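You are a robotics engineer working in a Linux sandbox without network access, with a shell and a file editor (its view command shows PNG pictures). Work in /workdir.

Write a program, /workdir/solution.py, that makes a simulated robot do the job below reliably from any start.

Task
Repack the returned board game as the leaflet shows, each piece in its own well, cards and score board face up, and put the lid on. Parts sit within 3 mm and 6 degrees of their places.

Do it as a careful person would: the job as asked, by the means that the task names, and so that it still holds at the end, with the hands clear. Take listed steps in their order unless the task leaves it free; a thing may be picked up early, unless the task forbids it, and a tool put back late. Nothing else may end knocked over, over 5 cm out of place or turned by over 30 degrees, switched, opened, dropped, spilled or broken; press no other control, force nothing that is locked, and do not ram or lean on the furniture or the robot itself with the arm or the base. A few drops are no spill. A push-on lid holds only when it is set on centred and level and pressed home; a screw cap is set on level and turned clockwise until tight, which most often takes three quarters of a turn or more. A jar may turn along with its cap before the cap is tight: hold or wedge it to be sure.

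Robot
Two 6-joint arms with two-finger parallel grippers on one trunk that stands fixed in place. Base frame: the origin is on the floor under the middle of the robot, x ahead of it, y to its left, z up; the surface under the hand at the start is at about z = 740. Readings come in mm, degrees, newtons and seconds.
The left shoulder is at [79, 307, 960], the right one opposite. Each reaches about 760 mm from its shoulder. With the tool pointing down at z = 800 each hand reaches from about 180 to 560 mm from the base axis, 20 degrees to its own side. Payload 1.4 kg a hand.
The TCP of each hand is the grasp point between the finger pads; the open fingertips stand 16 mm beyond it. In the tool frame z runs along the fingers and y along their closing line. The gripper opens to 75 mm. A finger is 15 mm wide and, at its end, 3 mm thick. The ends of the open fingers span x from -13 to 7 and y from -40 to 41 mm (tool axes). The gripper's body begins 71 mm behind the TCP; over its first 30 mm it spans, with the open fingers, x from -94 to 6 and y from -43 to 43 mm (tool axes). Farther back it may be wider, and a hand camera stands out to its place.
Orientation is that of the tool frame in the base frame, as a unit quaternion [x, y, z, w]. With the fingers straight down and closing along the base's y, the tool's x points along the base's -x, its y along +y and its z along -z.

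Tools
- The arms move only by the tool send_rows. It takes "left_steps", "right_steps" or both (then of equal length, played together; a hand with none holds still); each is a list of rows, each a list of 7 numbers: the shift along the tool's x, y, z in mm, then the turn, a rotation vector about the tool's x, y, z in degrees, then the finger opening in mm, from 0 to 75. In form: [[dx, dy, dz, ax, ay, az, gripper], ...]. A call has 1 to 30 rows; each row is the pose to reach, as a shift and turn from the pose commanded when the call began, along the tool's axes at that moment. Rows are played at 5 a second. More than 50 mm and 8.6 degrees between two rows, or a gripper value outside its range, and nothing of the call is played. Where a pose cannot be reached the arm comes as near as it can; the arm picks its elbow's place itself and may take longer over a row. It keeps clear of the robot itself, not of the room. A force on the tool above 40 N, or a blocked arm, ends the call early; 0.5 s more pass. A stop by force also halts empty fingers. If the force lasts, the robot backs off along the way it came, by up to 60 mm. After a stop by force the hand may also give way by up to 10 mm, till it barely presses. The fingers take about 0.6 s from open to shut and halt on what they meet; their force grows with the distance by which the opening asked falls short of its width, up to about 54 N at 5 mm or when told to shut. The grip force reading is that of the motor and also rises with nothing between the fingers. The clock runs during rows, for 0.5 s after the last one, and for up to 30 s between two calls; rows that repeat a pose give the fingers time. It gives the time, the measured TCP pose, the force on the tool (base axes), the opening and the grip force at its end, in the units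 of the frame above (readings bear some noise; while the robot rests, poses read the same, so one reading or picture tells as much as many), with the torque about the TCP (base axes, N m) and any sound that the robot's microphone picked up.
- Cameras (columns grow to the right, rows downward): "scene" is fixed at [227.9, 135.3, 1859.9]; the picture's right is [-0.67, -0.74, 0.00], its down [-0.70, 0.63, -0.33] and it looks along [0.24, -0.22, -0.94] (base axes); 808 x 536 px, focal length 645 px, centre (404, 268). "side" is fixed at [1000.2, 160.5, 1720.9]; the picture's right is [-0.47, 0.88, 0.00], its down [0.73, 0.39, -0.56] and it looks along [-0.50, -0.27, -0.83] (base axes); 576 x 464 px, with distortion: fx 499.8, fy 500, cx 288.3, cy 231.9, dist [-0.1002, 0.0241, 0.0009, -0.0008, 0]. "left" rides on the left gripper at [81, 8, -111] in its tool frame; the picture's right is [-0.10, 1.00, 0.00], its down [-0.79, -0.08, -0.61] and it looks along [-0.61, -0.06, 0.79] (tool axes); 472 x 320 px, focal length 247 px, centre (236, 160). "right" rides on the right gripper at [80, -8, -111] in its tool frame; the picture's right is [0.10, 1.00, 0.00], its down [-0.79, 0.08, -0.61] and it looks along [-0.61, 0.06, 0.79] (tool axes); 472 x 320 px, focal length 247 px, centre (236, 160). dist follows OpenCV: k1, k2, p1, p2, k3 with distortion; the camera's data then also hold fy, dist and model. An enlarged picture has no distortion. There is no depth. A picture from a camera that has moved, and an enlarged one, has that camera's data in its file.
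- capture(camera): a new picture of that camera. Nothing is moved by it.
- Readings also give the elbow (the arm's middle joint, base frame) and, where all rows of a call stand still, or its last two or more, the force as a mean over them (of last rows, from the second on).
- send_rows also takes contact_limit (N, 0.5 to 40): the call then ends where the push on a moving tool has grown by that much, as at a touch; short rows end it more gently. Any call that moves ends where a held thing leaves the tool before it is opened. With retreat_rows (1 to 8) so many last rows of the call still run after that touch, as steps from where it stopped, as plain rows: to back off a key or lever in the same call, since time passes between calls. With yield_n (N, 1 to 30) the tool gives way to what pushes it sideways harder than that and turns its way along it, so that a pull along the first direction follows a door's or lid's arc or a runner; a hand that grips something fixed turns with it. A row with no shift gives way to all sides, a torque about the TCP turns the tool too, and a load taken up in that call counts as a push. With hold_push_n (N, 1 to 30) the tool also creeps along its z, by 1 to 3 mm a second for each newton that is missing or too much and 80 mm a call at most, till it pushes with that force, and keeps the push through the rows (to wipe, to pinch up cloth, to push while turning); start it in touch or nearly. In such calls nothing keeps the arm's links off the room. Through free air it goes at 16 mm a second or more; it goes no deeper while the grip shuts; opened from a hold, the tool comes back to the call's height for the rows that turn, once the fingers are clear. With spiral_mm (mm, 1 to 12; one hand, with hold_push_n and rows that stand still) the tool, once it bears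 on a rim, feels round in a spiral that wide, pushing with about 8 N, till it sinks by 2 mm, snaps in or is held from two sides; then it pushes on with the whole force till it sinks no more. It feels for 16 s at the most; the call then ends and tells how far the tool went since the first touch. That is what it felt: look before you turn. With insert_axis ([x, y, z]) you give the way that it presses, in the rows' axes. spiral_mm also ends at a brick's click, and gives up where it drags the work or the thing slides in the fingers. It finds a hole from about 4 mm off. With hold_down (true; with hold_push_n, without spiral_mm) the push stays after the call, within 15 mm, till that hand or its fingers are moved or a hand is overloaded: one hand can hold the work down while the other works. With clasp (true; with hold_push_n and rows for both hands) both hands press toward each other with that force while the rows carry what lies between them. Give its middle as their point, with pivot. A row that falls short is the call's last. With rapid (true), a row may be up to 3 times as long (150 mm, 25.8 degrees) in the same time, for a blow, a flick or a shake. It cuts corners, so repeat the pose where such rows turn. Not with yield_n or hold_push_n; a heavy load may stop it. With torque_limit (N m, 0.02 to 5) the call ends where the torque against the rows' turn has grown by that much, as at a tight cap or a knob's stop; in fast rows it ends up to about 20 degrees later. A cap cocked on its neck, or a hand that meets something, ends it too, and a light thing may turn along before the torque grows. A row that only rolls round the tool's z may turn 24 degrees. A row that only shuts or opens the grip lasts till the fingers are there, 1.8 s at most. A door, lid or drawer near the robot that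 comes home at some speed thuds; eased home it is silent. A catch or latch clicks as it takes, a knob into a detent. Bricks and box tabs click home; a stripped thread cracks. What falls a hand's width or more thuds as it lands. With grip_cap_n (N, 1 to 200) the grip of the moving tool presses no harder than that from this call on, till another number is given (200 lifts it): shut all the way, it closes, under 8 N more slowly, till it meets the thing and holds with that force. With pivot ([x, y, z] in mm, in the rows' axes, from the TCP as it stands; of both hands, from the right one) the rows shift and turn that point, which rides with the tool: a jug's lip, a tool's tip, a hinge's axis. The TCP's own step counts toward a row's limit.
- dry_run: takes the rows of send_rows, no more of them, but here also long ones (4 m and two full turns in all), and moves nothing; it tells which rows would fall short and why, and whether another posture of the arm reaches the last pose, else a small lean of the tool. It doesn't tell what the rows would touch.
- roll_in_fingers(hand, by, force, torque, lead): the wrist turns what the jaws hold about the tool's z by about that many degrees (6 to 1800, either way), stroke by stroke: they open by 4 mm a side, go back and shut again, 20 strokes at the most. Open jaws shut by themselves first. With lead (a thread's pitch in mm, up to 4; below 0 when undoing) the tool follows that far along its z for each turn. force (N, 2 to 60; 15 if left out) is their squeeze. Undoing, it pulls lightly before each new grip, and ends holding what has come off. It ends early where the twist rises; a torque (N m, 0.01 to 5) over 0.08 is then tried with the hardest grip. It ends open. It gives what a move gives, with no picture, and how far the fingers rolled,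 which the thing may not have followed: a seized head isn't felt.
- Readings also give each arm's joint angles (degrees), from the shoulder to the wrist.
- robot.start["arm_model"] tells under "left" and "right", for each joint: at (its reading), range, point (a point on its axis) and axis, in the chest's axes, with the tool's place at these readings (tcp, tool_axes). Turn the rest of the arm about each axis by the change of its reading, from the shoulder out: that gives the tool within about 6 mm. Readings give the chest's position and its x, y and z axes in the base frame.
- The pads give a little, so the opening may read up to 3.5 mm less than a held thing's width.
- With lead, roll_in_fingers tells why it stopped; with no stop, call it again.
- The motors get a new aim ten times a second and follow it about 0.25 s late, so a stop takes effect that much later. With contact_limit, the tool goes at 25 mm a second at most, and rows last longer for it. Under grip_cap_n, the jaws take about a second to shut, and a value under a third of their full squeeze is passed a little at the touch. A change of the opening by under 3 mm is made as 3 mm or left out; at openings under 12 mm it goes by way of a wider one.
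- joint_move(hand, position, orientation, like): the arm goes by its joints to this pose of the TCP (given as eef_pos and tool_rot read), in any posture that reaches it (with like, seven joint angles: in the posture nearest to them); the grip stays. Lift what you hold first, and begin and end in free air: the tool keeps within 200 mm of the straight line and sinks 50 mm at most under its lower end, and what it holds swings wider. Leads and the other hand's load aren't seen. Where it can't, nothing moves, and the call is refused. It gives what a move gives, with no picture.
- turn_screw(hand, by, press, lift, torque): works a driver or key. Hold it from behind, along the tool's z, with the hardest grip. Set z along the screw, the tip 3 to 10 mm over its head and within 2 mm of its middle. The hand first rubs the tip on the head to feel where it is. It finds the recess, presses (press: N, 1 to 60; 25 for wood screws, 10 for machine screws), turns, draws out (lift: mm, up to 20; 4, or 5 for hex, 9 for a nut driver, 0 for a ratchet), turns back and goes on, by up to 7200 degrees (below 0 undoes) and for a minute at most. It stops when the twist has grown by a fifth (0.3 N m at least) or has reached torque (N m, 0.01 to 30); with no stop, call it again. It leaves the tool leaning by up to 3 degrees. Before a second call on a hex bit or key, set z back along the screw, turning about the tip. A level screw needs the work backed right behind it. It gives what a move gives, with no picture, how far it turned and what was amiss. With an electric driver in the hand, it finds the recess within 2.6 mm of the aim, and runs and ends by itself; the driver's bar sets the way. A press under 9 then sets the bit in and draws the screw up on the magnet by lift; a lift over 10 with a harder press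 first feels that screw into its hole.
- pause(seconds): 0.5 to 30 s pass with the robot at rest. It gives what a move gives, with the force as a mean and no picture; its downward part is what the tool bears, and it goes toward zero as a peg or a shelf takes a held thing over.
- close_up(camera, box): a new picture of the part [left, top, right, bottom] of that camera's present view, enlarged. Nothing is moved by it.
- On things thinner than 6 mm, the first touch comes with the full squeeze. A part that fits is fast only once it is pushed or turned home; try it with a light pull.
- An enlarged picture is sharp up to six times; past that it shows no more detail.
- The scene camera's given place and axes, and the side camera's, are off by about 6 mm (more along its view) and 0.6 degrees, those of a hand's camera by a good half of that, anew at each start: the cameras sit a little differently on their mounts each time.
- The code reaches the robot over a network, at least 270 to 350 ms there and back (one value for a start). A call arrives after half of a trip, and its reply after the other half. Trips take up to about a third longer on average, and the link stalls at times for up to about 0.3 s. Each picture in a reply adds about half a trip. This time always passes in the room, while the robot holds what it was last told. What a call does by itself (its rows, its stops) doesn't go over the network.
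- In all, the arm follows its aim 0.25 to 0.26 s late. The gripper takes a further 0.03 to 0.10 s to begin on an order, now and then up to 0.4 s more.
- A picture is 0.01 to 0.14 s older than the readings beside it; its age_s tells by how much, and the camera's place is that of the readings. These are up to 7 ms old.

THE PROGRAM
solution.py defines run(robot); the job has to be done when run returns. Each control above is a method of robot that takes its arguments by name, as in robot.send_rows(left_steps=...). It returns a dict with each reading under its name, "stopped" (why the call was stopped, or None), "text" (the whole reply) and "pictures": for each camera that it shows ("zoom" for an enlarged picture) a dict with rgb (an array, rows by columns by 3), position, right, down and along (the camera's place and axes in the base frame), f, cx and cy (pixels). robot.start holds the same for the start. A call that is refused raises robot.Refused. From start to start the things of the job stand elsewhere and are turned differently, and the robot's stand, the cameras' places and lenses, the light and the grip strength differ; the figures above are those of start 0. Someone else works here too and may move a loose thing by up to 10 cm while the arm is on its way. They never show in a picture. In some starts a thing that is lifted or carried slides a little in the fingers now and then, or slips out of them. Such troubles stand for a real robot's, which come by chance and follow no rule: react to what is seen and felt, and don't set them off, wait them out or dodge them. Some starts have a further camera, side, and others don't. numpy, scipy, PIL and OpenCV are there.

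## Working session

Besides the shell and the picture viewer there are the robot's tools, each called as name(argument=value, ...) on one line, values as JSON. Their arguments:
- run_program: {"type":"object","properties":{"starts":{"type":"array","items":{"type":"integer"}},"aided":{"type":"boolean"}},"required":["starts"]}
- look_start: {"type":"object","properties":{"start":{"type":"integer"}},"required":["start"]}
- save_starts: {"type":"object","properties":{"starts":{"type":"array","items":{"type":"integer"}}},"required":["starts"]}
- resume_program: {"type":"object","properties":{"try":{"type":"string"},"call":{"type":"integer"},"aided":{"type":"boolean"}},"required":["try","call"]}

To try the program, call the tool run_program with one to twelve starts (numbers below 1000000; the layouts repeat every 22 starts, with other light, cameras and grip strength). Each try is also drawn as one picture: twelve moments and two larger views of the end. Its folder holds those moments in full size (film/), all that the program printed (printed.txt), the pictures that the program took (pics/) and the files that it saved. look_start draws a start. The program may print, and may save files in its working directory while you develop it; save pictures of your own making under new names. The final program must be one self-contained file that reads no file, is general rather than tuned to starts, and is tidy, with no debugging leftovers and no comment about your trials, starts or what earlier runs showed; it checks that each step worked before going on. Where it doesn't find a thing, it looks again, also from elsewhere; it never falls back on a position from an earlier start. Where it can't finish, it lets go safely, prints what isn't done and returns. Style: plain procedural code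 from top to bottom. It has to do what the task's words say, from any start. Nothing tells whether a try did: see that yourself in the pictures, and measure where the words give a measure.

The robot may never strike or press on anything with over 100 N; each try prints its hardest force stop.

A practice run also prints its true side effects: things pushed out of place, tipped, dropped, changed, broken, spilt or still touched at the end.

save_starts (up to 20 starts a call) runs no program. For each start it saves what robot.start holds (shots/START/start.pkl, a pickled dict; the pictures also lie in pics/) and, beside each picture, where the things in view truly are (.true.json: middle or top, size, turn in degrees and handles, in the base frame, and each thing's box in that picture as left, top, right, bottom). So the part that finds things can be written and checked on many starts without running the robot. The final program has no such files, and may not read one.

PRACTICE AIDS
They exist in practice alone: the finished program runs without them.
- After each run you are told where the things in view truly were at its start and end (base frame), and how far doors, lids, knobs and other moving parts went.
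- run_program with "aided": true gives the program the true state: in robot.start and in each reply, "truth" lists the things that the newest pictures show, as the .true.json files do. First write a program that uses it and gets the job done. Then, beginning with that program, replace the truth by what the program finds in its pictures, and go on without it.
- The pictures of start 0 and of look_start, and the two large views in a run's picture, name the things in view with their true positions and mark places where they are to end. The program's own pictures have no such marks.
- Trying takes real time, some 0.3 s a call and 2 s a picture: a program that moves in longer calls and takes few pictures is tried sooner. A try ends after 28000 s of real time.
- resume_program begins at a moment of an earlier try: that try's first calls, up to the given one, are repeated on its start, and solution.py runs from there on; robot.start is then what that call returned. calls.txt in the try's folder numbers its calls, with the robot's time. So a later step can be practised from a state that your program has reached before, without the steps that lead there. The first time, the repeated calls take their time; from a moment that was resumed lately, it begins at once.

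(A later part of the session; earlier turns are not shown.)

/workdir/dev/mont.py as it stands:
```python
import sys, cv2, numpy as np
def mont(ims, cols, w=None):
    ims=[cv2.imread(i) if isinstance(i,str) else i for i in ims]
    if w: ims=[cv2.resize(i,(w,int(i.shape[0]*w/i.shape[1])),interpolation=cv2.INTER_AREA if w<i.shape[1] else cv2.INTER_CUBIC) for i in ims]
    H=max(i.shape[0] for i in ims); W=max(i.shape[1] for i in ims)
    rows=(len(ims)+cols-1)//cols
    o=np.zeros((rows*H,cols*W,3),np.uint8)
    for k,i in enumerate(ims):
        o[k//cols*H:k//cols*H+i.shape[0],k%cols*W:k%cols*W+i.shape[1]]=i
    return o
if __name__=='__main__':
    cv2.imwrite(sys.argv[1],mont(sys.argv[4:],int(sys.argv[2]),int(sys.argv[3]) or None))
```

run_program(starts=[192,1001,2036,2094,2013,2019])

```text
start 192: the program ran to its end; ended at 1279 s after 730 calls; force stops 0; side effects: none; picture: runs/087_start192/film.png
truly, at the start (base frame, mm): blue game box middle [450.0, -35.0, 764.0], turned -144.0 degrees; game pawn middle [664.0, 83.0, 756.0], turned 70.0 degrees; game pawn middle [414.0, -206.0, 756.0], turned 125.0 degrees; game pawn middle [262.0, 66.0, 756.0], turned -75.0 degrees; game pawn middle [483.0, 129.0, 756.0], turned -15.0 degrees; game die middle [641.0, -65.0, 749.0], turned 82.0 degrees; game die middle [753.0, 172.0, 749.0], turned 48.0 degrees; sand timer middle [640.0, 377.0, 775.0], turned -120.0 degrees; token tub middle [411.0, 186.0, 753.0], turned -132.0 degrees; card pack middle [477.0, 349.0, 749.0], turned 139.0 degrees; card pack middle [572.0, 203.0, 749.0], turned -31.0 degrees; score board middle [430.0, -398.0, 746.0], turned 92.0 degrees; picture lid middle [576.0, -357.0, 756.0], turned -102.0 degrees
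truly, at the end (base frame, mm): blue game box middle [311.0, -87.0, 764.0], turned -90.0 degrees; game pawn middle [267.0, -1.0, 761.0], turned 128.0 degrees; game pawn middle [267.0, -33.0, 761.0], turned -160.0 degrees; game pawn middle [267.0, -63.0, 761.0], turned 152.0 degrees; game pawn middle [267.0, -94.0, 761.0], turned -149.0 degrees; game die middle [260.0, -168.0, 762.0], turned 90.0 degrees; game die middle [260.0, -133.0, 762.0], turned 0.0 degrees; sand timer middle [293.0, -148.0, 761.0], turned 180.0 degrees; token tub middle [343.0, -164.0, 759.0], turned 17.0 degrees; card pack middle [343.0, -101.0, 763.0], turned -89.0 degrees; score board middle [341.0, -88.0, 778.0], turned -90.0 degrees; picture lid middle [312.0, -87.0, 774.0], turned -90.0 degrees
Trouble: the second die is not seen in the fingers.
Trouble: the red pawn is not where it was.
The game is packed and its lid is on.

start 1001: the program ran to its end; ended at 921 s after 506 calls; force stops 0; side effects: none; picture: runs/087_start1001/film.png
truly, at the start (base frame, mm): blue game box middle [519.0, 119.0, 764.0], turned 2.0 degrees; game pawn middle [366.0, 105.0, 756.0], turned 101.0 degrees; game pawn middle [590.0, 290.0, 756.0], turned -174.0 degrees; game pawn middle [364.0, 143.0, 756.0], turned -118.0 degrees; game pawn middle [507.0, 432.0, 756.0], turned -82.0 degrees; game die middle [524.0, -22.0, 749.0], turned -171.0 degrees; game die middle [464.0, 2.0, 749.0], turned -99.0 degrees; sand timer middle [663.0, 184.0, 775.0], turned 65.0 degrees; token tub middle [390.0, 310.0, 753.0], turned 86.0 degrees; card pack middle [650.0, 384.0, 749.0], turned 179.0 degrees; card pack middle [691.0, 298.0, 749.0], turned 170.0 degrees; score board middle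 [460.0, -99.0, 746.0], turned -166.0 degrees; picture lid middle [588.0, -320.0, 756.0], turned -93.0 degrees
truly, at the end (base frame, mm): blue game box middle [519.0, 119.0, 764.0], turned 2.0 degrees; game pawn middle [366.0, 105.0, 756.0], turned 101.0 degrees; game pawn middle [590.0, 290.0, 756.0], turned -174.0 degrees; game pawn middle [364.0, 143.0, 756.0], turned -118.0 degrees; game pawn middle [507.0, 432.0, 756.0], turned -82.0 degrees; game die middle [524.0, -22.0, 749.0], turned -171.0 degrees; game die middle [464.0, 2.0, 749.0], turned -99.0 degrees; sand timer middle [663.0, 184.0, 775.0], turned 65.0 degrees; token tub middle [390.0, 310.0, 753.0], turned 86.0 degrees; card pack middle [650.0, 384.0, 749.0], turned 179.0 degrees; card pack middle [691.0, 298.0, 749.0], turned 170.0 degrees; score board middle [460.0, -99.0, 746.0], turned -166.0 degrees; picture lid middle [588.0, -320.0, 756.0], turned -93.0 degrees
Trouble: the timer is not where it was.
Trouble: the timer is not where it was.
Trouble: the timer is not where it was.
Trouble: the timer is not where it was.
Trouble: the timer is not where it was.
Trouble: the timer is not where it was.
Trouble: the timer is not where it was.
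Not done: orange card pack, purple card pack, tub, timer, first die, second die, green pawn, red pawn, blue pawn, yellow pawn, score board, lid.

start 2036: the program ran to its end; ended at 1087 s after 644 calls; force stops 0; side effects: none; picture: runs/087_start2036/film.png
truly, at the start (base frame, mm): blue game box middle [384.0, -11.0, 764.0], turned 166.0 degrees; game pawn middle [658.0, 312.0, 756.0], turned -109.0 degrees; game pawn middle [647.0, 402.0, 756.0], turned 10.0 degrees; game pawn middle [334.0, 135.0, 756.0], turned -88.0 degrees; game pawn middle [682.0, 173.0, 756.0], turned -10.0 degrees; game die middle [594.0, -136.0, 749.0], turned -51.0 degrees; game die middle [643.0, -12.0, 749.0], turned 161.0 degrees; sand timer middle [458.0, 416.0, 775.0], turned 70.0 degrees; token tub middle [486.0, 240.0, 753.0], turned 27.0 degrees; card pack middle [568.0, 125.0, 749.0], turned 174.0 degrees; card pack middle [456.0, 333.0, 749.0], turned 114.0 degrees; score board middle [408.0, -259.0, 746.0], turned -114.0 degrees; picture lid middle [586.0, -282.0, 756.0], turned 87.0 degrees
truly, at the end (base frame, mm): blue game box middle [317.0, 0.0, 764.0], turned 91.0 degrees; game pawn middle [360.0, -84.0, 761.0], turned -109.0 degrees; game pawn middle [360.0, -53.0, 761.0], turned -94.0 degrees; game pawn middle [359.0, -22.0, 761.0], turned 108.0 degrees; game pawn middle [359.0, 9.0, 761.0], turned -98.0 degrees; game die middle [365.0, 46.0, 762.0], turned 90.0 degrees; sand timer middle [333.0, 62.0, 761.0], turned -179.0 degrees; token tub middle [284.0, 78.0, 759.0], turned 41.0 degrees; card pack middle [286.0, -64.0, 763.0], turned 90.0 degrees; card pack middle [284.0, 14.0, 763.0], turned 90.0 degrees; score board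 middle [284.0, -1.0, 778.0], turned 90.0 degrees; picture lid middle [317.0, -1.0, 774.0], turned 91.0 degrees
The game is packed and its lid is on.

start 2094: the program ran to its end; ended at 1092 s after 647 calls; force stops 0; side effects: none; picture: runs/087_start2094/film.png
truly, at the start (base frame, mm): blue game box middle [462.0, -142.0, 764.0], turned -175.0 degrees; game pawn middle [605.0, 223.0, 756.0], turned -88.0 degrees; game pawn middle [470.0, 172.0, 756.0], turned 140.0 degrees; game pawn middle [552.0, 95.0, 756.0], turned 69.0 degrees; game pawn middle [525.0, 182.0, 756.0], turned 174.0 degrees; game die middle [679.0, -136.0, 749.0], turned -84.0 degrees; game die middle [629.0, -34.0, 749.0], turned 159.0 degrees; sand timer middle [428.0, 38.0, 775.0], turned 66.0 degrees; token tub middle [291.0, -63.0, 753.0], turned 128.0 degrees; card pack middle [513.0, 288.0, 749.0], turned 63.0 degrees; card pack middle [335.0, 261.0, 749.0], turned -159.0 degrees; score board middle [392.0, -364.0, 746.0], turned -50.0 degrees; picture lid middle [594.0, -375.0, 756.0], turned -80.0 degrees
truly, at the end (base frame, mm): blue game box middle [314.0, -43.0, 764.0], turned -89.0 degrees; game pawn middle [270.0, 41.0, 761.0], turned 124.0 degrees; game pawn middle [269.0, 10.0, 761.0], turned 66.0 degrees; game pawn middle [270.0, -20.0, 761.0], turned 10.0 degrees; game pawn middle [270.0, -51.0, 761.0], turned 11.0 degrees; game die middle [265.0, -90.0, 762.0], turned -89.0 degrees; game die middle [265.0, -125.0, 762.0], turned 91.0 degrees; sand timer middle [297.0, -106.0, 761.0], turned -179.0 degrees; token tub middle [347.0, -121.0, 759.0], turned -36.0 degrees; card pack middle [344.0, 20.0, 763.0], turned -89.0 degrees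; card pack middle [346.0, -56.0, 763.0], turned -89.0 degrees; score board middle [345.0, -42.0, 778.0], turned -89.0 degrees; picture lid middle [315.0, -43.0, 774.0], turned -89.0 degrees
The game is packed and its lid is on.

start 2013: the program ran to its end; ended at 1155 s after 682 calls; force stops 0; side effects: none; picture: runs/087_start2013/film.png
truly, at the start (base frame, mm): blue game box middle [519.0, 119.0, 764.0], turned 2.0 degrees; game pawn middle [366.0, 105.0, 756.0], turned 101.0 degrees; game pawn middle [589.0, 290.0, 756.0], turned -174.0 degrees; game pawn middle [364.0, 143.0, 756.0], turned -118.0 degrees; game pawn middle [507.0, 432.0, 756.0], turned -82.0 degrees; game die middle [524.0, -22.0, 749.0], turned -171.0 degrees; game die middle [464.0, 2.0, 749.0], turned -99.0 degrees; sand timer middle [663.0, 184.0, 775.0], turned 65.0 degrees; token tub middle [390.0, 310.0, 753.0], turned 86.0 degrees; card pack middle [650.0, 384.0, 749.0], turned 179.0 degrees; card pack middle [691.0, 298.0, 749.0], turned 170.0 degrees; score board middle [460.0, -99.0, 746.0], turned -166.0 degrees; picture lid middle [588.0, -319.0, 756.0], turned -93.0 degrees
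truly, at the end (base frame, mm): blue game box middle [317.0, 41.0, 764.0], turned -90.0 degrees; game pawn middle [273.0, 126.0, 761.0], turned -4.0 degrees; game pawn middle [273.0, 95.0, 761.0], turned -129.0 degrees; game pawn middle [273.0, 63.0, 761.0], turned -44.0 degrees; game pawn middle [273.0, 34.0, 761.0], turned 115.0 degrees; game die middle [267.0, -5.0, 762.0], turned -91.0 degrees; game die middle [268.0, -41.0, 762.0], turned 179.0 degrees; sand timer middle [299.0, -22.0, 761.0], turned -180.0 degrees; token tub middle [348.0, -35.0, 759.0], turned 100.0 degrees; card pack middle [349.0, 106.0, 763.0], turned 90.0 degrees; card pack middle [350.0, 26.0, 763.0], turned -90.0 degrees; score board middle [348.0, 41.0, 778.0], turned -90.0 degrees; picture lid middle [318.0, 41.0, 774.0], turned -90.0 degrees
The game is packed and its lid is on.

start 2019: the program ran to its end; ended at 1139 s after 681 calls; force stops 0; side effects: none; picture: runs/087_start2019/film.png
truly, at the start (base frame, mm): blue game box middle [367.0, -106.0, 764.0], turned -176.0 degrees; game pawn middle [371.0, 91.0, 756.0], turned 12.0 degrees; game pawn middle [485.0, 182.0, 756.0], turned -90.0 degrees; game pawn middle [510.0, 400.0, 756.0], turned 33.0 degrees; game pawn middle [688.0, 314.0, 756.0], turned 107.0 degrees; game die middle [581.0, 435.0, 749.0], turned -102.0 degrees; game die middle [417.0, 312.0, 749.0], turned 108.0 degrees; sand timer middle [347.0, 47.0, 775.0], turned 155.0 degrees; token tub middle [547.0, 64.0, 753.0], turned -79.0 degrees; card pack middle [629.0, -71.0, 749.0], turned 77.0 degrees; card pack middle [639.0, 141.0, 749.0], turned 46.0 degrees; score board middle [607.0, -209.0, 746.0], turned -17.0 degrees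; picture lid middle [589.0, -393.0, 756.0], turned -165.0 degrees
truly, at the end (base frame, mm): blue game box middle [312.0, -81.0, 764.0], turned -91.0 degrees; game pawn middle [270.0, 5.0, 761.0], turned -92.0 degrees; game pawn middle [269.0, -26.0, 761.0], turned 166.0 degrees; game pawn middle [268.0, -57.0, 761.0], turned -131.0 degrees; game pawn middle [268.0, -88.0, 761.0], turned 47.0 degrees; game die middle [260.0, -162.0, 762.0], turned 178.0 degrees; game die middle [261.0, -127.0, 762.0], turned 89.0 degrees; sand timer middle [294.0, -144.0, 761.0], turned -1.0 degrees; token tub middle [342.0, -158.0, 759.0], turned -124.0 degrees; card pack middle [344.0, -18.0, 763.0], turned -90.0 degrees; card pack middle [343.0, -95.0, 763.0], turned 90.0 degrees; score board middle [342.0, -82.0, 778.0], turned -91.0 degrees; picture lid middle [313.0, -82.0, 774.0], turned -91.0 degrees
The game is packed and its lid is on.
```

```bash
cd /workdir; grep -v "creep\|^    \|^left off\|^right off" runs/087_start1001/log.txt | sed -n 1,400p | grep -n "timer\|TROUBLE\|BOX\|STAGE\|DRAG\|== state\|there" | cut -c1-170 | head -60; grep "    timer" runs/087_start1001/log.txt
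```

```text
15:search scene timer [370.89  48.89 775.  ] -> timer [('timer', [0.34, 0.36])]
18:search scene timer [691.11 205.33 775.  ] -> timer [('timer', [0.41, 0.25])]
19:search scene timer [ 823.11 -303.11  775.  ] -> timer [('timer', [0.16, 0.33])]
20:search scene timer [705.78 259.11 751.  ] -> timer [('timer', [0.34, 0.34])]
21:search scene timer [610.44 232.22 775.  ] -> timer [('timer', [0.05, 0.04])]
24:search scene timer [542.     7.33 751.  ] -> first die [('timer', [0.05, 0.02]), ('first die', [0.68]), ('second die', [0.68])]
28:search scene timer [351.33 110.   751.  ] -> timer [('timer', [0.27, 0.46])]
29:search scene timer [363.56 156.44 751.  ] -> timer [('timer', [0.22, 0.39])]
38:search left timer [627.56 -29.33 751.  ] -> timer [('timer', [0.0, 0.01])]
39:search left timer [857.33 508.44 751.  ] -> timer [('timer', [0.0, 0.0])]
40:search left timer [857.33 354.44 751.  ] -> timer [('timer', [0.0, 0.0])]
41:search left timer [ 674.   -139.33  751.  ] -> timer [('timer', [0.0, 0.0])]
42:search left timer [659.33 178.44 775.  ] -> timer [('timer', [0.45, 0.23])]
43:search left timer [771.78 488.89 775.  ] -> timer [('timer', [0.0, 0.0])]
44:search left timer [566.44  39.11 775.  ] -> timer [('timer', [0.1, 0.08])]
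45:search left timer [341.56 220.   775.  ] -> timer [('timer', [0.0, 0.0])]
46:search left timer [351.33 185.78 751.  ] -> timer [('timer', [0.0, 0.0])]
47:search left timer [366.   163.78 751.  ] -> timer [('timer', [0.04, 0.0])]
48:search left timer [402.67 -36.67 751.  ] -> timer [('timer', [0.0, 0.0])]
49:search left timer [346.44  31.78 775.  ] -> timer [('timer', [0.0, 0.0])]
50:search left timer [634.89 339.78 751.  ] -> timer [('timer', [0.0, 0.03])]
51:search left timer [561.56 349.56 775.  ] -> timer [('timer', [0.03, 0.05])]
52:search left timer [527.33 352.   775.  ] -> timer [('timer', [0.02, 0.02])]
53:search right timer [ 823.11 -422.89  751.  ] -> timer [('timer', [0.33, 0.51])]
54:search right timer [ 752.22 -518.22  751.  ] -> timer [('timer', [0.0, 0.01])]
55:search right timer [ 757.11 -437.56  751.  ] -> timer [('timer', [0.08, 0.25])]
56:search right timer [456.44 -68.44 775.  ] -> timer [('timer', [0.08, 0.1])]
57:search right timer [ 779.11 -435.11  751.  ] -> timer [('timer', [0.21, 0.41])]
58:search right timer [ 715.56 -418.    775.  ] -> timer [('timer', [0.38, 0.33])]
59:search right timer [ 740. -418.  775.] -> timer [('timer', [0.43, 0.47])]
60:search right timer [ 471.11 -339.78  751.  ] -> timer [('timer', [0.0, 0.0])]
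61:search right timer [ 451.56 -354.44  751.  ] -> timer [('timer', [0.0, 0.0])]
62:search right timer [ 500.44 -342.22  751.  ] -> timer [('timer', [0.0, 0.0])]
63:search right timer [ 444.22 -332.44  775.  ] -> timer [('timer', [0.0, 0.0])]
64:search right timer [ 471.11 -366.67  751.  ] -> timer [('timer', [0.0, 0.0])]
65:search right timer [ 422.22 -342.22  775.  ] -> timer [('timer', [0.0, 0.0])]
66:search right timer [322.     9.78 775.  ] -> timer [('timer', [0.0, 0.0])]
67:search right timer [ 476.   -339.78  775.  ] -> timer [('timer', [0.0, 0.0])]
68:search left timer [ 246.22 -506.    751.  ] -> timer [('timer', [0.0, 0.0])]
69:search left timer [346.44 129.56 775.  ] -> timer [('timer', [0.35, 0.48])]
70:search left timer [ 473.56 -386.22  751.  ] -> timer [('timer', [0.03, 0.0])]
71:search left timer [ 422.22 -256.67  751.  ] -> timer [('timer', [0.0, 0.0])]
72:search left timer [ 243.78 -528.    751.  ] -> timer [('timer', [0.0, 0.0])]
73:search left timer [ 441.78 -281.11  775.  ] -> timer [('timer', [0.0, 0.0])]
74:search left timer [ 216.89 -425.33  775.  ] -> timer [('timer', [0.0, 0.0])]
75:search right timer [329.33  83.11 751.  ] -> timer [('timer', [0.33, 0.84])]
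77:== state 84
78:BOX 10.8 [310.  40.] ['timer', 'green pawn', 'blue pawn'] t=117/96
79:STAGE timer 0.7 right [ 410. -240.  751.] t=117/97
80:  there timer 1.0
81:  fit 13 scene timer f4222 n162 share 0.02 step [3.55 5.72 0.03] [ 0.01 -0.    1.03] chi 1.0 REJECT
82:TROUBLE the timer is not where it was t=127/101
83:search scene timer [368.44  34.22 775.  ] -> timer [('timer', [0.34, 0.21])]
84:search scene timer [ 818.22 -310.44  775.  ] -> timer [('timer', [0.23, 0.32])]
85:search scene timer [681.33 185.78 775.  ] -> timer [('timer', [0.42, 0.12])]
86:search scene timer [603.11 210.22 775.  ] -> timer [('timer', [0.06, 0.06])]
87:search scene timer [698.44 239.56 751.  ] -> timer [('timer', [0.16, 0.34])]
88:search scene timer [346.44 102.67 751.  ] -> timer [('timer', [0.15, 0.46])]
89:search scene timer [703.33 215.11 751.  ] -> timer [('timer', [0.37, 0.35])]
119:NEAR timer 0.65 0.27 [380.49 122.97 771.78] [0.79 0.55 0.26] t=262/150
    timer (array([330.25,  90.44, 751.  ]), np.float64(15.0), np.float64(0.0)) 
    timer (array([353.47,  75.47, 751.  ]), np.float64(70.0), np.float64(0.0)) 
    timer (array([354.39,  74.56, 751.  ]), np.float64(70.0), np.float64(0.0)) 
    timer (array([354.39,  75.47, 751.  ]), np.float64(70.0), np.float64(0.0)) 
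    timer (array([331.17,  89.53, 751.  ]), np.float64(15.0), np.float64(0.0)) 
    timer (array([331.17,  89.53, 751.  ]), np.float64(15.0), np.float64(0.0)) 
    timer (array([331.17,  89.53, 751.  ]), np.float64(15.0), np.float64(0.0)) 
```

```bash
cd /workdir; ls runs/087_start1001/pics | grep png | sed -n 1,90p | tr '\n' ' '; echo; sed -n 1,90p runs/087_start1001/calls.txt | cut -c1-60 | tr '\n' ';' | cut -c1-2500; grep -v "creep\|^    " runs/087_start1001/log.txt | sed -n 74,78p
```

```text
000_left.png 000_right.png 000_scene.png 000_side.png 003_scene.png 004_zoom.png 006_zoom.png 007_zoom.png 008_zoom.png 009_zoom.png 010_zoom.png 011_zoom.png 013_zoom.png 014_zoom.png 015_zoom.png 016_zoom.png 017_zoom.png 018_zoom.png 020_zoom.png 021_zoom.png 022_zoom.png 023_zoom.png 024_zoom.png 026_zoom.png 027_zoom.png 028_zoom.png 029_zoom.png 030_zoom.png 033_left.png 034_zoom.png 035_zoom.png 036_zoom.png 037_zoom.png 038_zoom.png 039_zoom.png 041_zoom.png 042_zoom.png 043_zoom.png 046_left.png 047_zoom.png 048_zoom.png 049_zoom.png 050_zoom.png 051_zoom.png 052_zoom.png 054_zoom.png 055_zoom.png 061_right.png 062_zoom.png 063_zoom.png 064_zoom.png 065_zoom.png 066_zoom.png 067_zoom.png 069_zoom.png 071_right.png 072_zoom.png 074_zoom.png 075_zoom.png 076_zoom.png 077_zoom.png 078_zoom.png 079_zoom.png 080_zoom.png 087_left.png 088_zoom.png 089_zoom.png 090_zoom.png 091_zoom.png 092_zoom.png 093_zoom.png 095_zoom.png 101_right.png 102_zoom.png 105_scene.png 106_zoom.png 112_scene.png 113_zoom.png 114_zoom.png 115_zoom.png 116_zoom.png 117_zoom.png 118_zoom.png 119_zoom.png 123_left.png 125_left.png 128_left.png 130_left.png 133_left.png 135_left.png 
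1 2.0 s joint_move;2 4.7 s joint_move;3 5.1 s capture;4 12.9 s close_up;5 13.6 s close_up;6 14.3 s close_up;7 15.1 s close_up;8 16.4 s close_up;9 17.3 s close_up;10 18.3 s close_up;11 19.0 s close_up;12 20.1 s close_up;13 20.8 s close_up;14 21.7 s close_up;15 22.6 s close_up;16 23.5 s close_up;17 24.5 s close_up;18 25.5 s close_up;19 26.5 s close_up;20 27.5 s close_up;21 28.7 s close_up;22 29.4 s close_up;23 30.3 s close_up;24 31.2 s close_up;25 32.2 s close_up;26 33.2 s close_up;27 38.7 s send_rows;28 39.1 s capture;29 40.3 s close_up;30 41.1 s close_up;31 41.9 s close_up;32 42.8 s close_up;33 43.6 s close_up;34 44.5 s close_up;35 45.3 s close_up;36 46.2 s close_up;37 47.0 s close_up;38 49.9 s send_rows;39 50.3 s capture;40 51.1 s close_up;41 51.9 s close_up;42 52.7 s close_up;43 53.4 s close_up;44 54.2 s close_up;45 54.9 s close_up;46 55.7 s close_up;47 56.5 s close_up;48 61.2 s send_rows;49 62.3 s joint_move;50 67.8 s send_rows;51 68.2 s capture;52 69.2 s close_up;53 70.0 s close_up;54 70.9 s close_up;55 71.7 s close_up;56 72.6 s close_up;57 73.5 s close_up;58 74.3 s close_up;59 77.4 s send_rows;60 77.8 s capture;61 78.8 s close_up;62 79.6 s close_up;63 80.5 s close_up;64 81.3 s close_up;65 82.1 s close_up;66 83.0 s close_up;67 83.8 s close_up;68 84.7 s close_up;69 90.5 s send_rows;70 91.6 s joint_move;71 97.3 s send_rows;72 97.7 s capture;73 98.7 s close_up;74 99.6 s close_up;75 100.4 s close_up;76 101.4 s close_up;77 102.3 s close_up;78 103.3 s close_up;79 104.2 s close_up;80 109.8 s send_rows;81 110.9 s joint_move;82 117.3 s send_rows;83 117.6 s capture;84 118.6 s close_up;85 126.9 s send_rows;86 127.3 s capture;87 128.0 s close_up;88 129.5 s send_rows;89 136.4 s send_rows;90 138.0 s send_rows;
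search left timer [ 216.89 -425.33  775.  ] -> timer [('timer', [0.0, 0.0])]
search right timer [329.33  83.11 751.  ] -> timer [('timer', [0.33, 0.84])]
left off [ 0.17 -0.35 -0.26  0.61  1.2  -0.04] base [-0.09 -0.35  1.21  0.07 -0.09 -0.04] mount [  80.85    8.31 -112.16] given [  80.74    7.98 -111.09] [-0.35  0.39 -0.06]
right off [0. 0. 0. 0. 0. 0.] base [0. 0. 0. 0. 0. 0.] mount [  80.64   -7.04 -109.86] given [  80.55   -7.61 -110.29] [-0.01  0.4  -0.05]
leaflet (array([905.27,  28.13, 890.  ]), np.float64(-2.0), array([150.  , 241.23, 150.  ]))
```

```bash
cd /workdir; P=runs/087_start1001/pics; python dev/mont.py v/a.png 3 560 $P/003_scene.png $P/018_zoom.png $P/033_left.png $P/046_left.png $P/049_zoom.png $P/101_right.png $P/102_zoom.png $P/087_left.png $P/071_right.png; grep -v "creep\|^    " runs/087_start1001/log.txt | sed -n 30,37p | cut -c1-150; grep -n "calib\|fit .* box" runs/087_start1001/log.txt | head -20 | cut -c1-150
```

```text
search scene second die [480.   8. 749.] -> second die [('second die', [0.76]), ('red pawn', [0.44, 0.56])]
  fit 9 scene second die f4225 n151 share 0.79 step [-0.04  0.2  -0.06] [0.   0.01 5.1 ] chi 0.5 
search scene red pawn [610.  304.  747.6] -> red pawn [('red pawn', [0.84, 0.68])]
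  fit 10 scene red pawn f4222 n146 share 0.99 step [ 0.12 -0.42  0.27] [-0.04  0.04 -0.  ] chi 0.6 
search left orange card pack [640. 378. 749.] -> orange card pack [('orange card pack', [0.85])]
  fit 11 left orange card pack f1134 n126 share 1.00 step [ 5.4  -0.8  -5.69] [-1.17 -0.16 -1.69] chi 0.9 
search left box [514. 126. 740.] -> box [('box', [0.73])]
  fit 12 left box f501 n508 share 0.89 step [-3.19  2.06 -0.2 ] [-0.12  0.15 -0.97] chi 0.8 
38:  fit 12 left box f501 n508 share 0.89 step [-3.19  2.06 -0.2 ] [-0.12  0.15 -0.97] chi 0.8 
112:  fit 14 left box f247 n625 share 0.92 step [-1.32  1.52 -2.74] [0.32 0.55 0.05] chi 0.7 
114:  fit 15 left box f247 n536 share 0.96 step [-1.06 -2.45 -1.01] [-0.19  0.22 -0.21] chi 1.4 
116:  fit 16 left box f247 n528 share 0.94 step [ 0.32  1.71 -1.71] [0.   0.31 0.2 ] chi 1.6 
118:  fit 17 left box f247 n580 share 0.95 step [ 0.55 -1.31  0.05] [-0.17  0.2  -0.11] chi 1.2 
120:  fit 18 left box f247 n642 share 0.87 step [1.71 0.5  0.55] [ 0.04 -0.21 -0.  ] chi 0.8 
122:  fit 19 left box f247 n551 share 0.90 step [-0.92  1.68 -0.71] [0.23 0.27 0.1 ] chi 1.1 
124:  fit 20 right box f247 n574 share 0.80 step [-1.93 16.09  0.41] [ 2.16 -0.67  2.53] chi 1.5 
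126:  fit 21 right box f247 n413 share 0.76 step [-2.59  0.18 -5.02] [-0.47 -0.32  0.21] chi 1.9 
128:  fit 22 right box f247 n554 share 0.86 step [ 2.84 -0.09  1.76] [ 0.15 -0.47 -0.21] chi 1.1 
130:  fit 23 right box f247 n430 share 0.83 step [2.48 0.04 0.87] [-0.02 -0.01 -0.05] chi 1.3 
132:  fit 24 right box f247 n544 share 0.91 step [-0.06  0.44 -0.25] [ 0.07 -0.11  0.09] chi 0.8 
134:  fit 25 right box f247 n522 share 0.88 step [0.35 0.7  0.67] [ 0.01  0.5  -0.09] chi 2.1 
135:  fit 26 left box f247 n625 share 0.92 step [-0.52  0.21  0.35] [ 0.25 -0.07  0.07] chi 0.1 
136:  fit 27 left box f247 n535 share 0.96 step [ 0.86 -1.29 -0.12] [-0.37  0.07 -0.21] chi 1.2 
137:  fit 28 left box f247 n527 share 0.95 step [1.77 1.91 0.58] [ 0.07 -0.02  0.23] chi 0.7 
138:  fit 29 left box f247 n583 share 0.95 step [-0.45 -2.88 -1.13] [-0.11  0.24 -0.17] chi 1.0 
139:  fit 30 left box f247 n644 share 0.86 step [1.78 0.7  0.82] [ 0.07 -0.25  0.07] chi 0.9 
140:  fit 31 left box f247 n551 share 0.90 step [-1.24  1.81 -0.93] [0.28 0.23 0.14] chi 1.1 
141:  fit 32 right box f247 n558 share 0.81 step [ 0.6   0.21 -0.27] [ 0.05  0.02 -0.01] chi 0.1 
```

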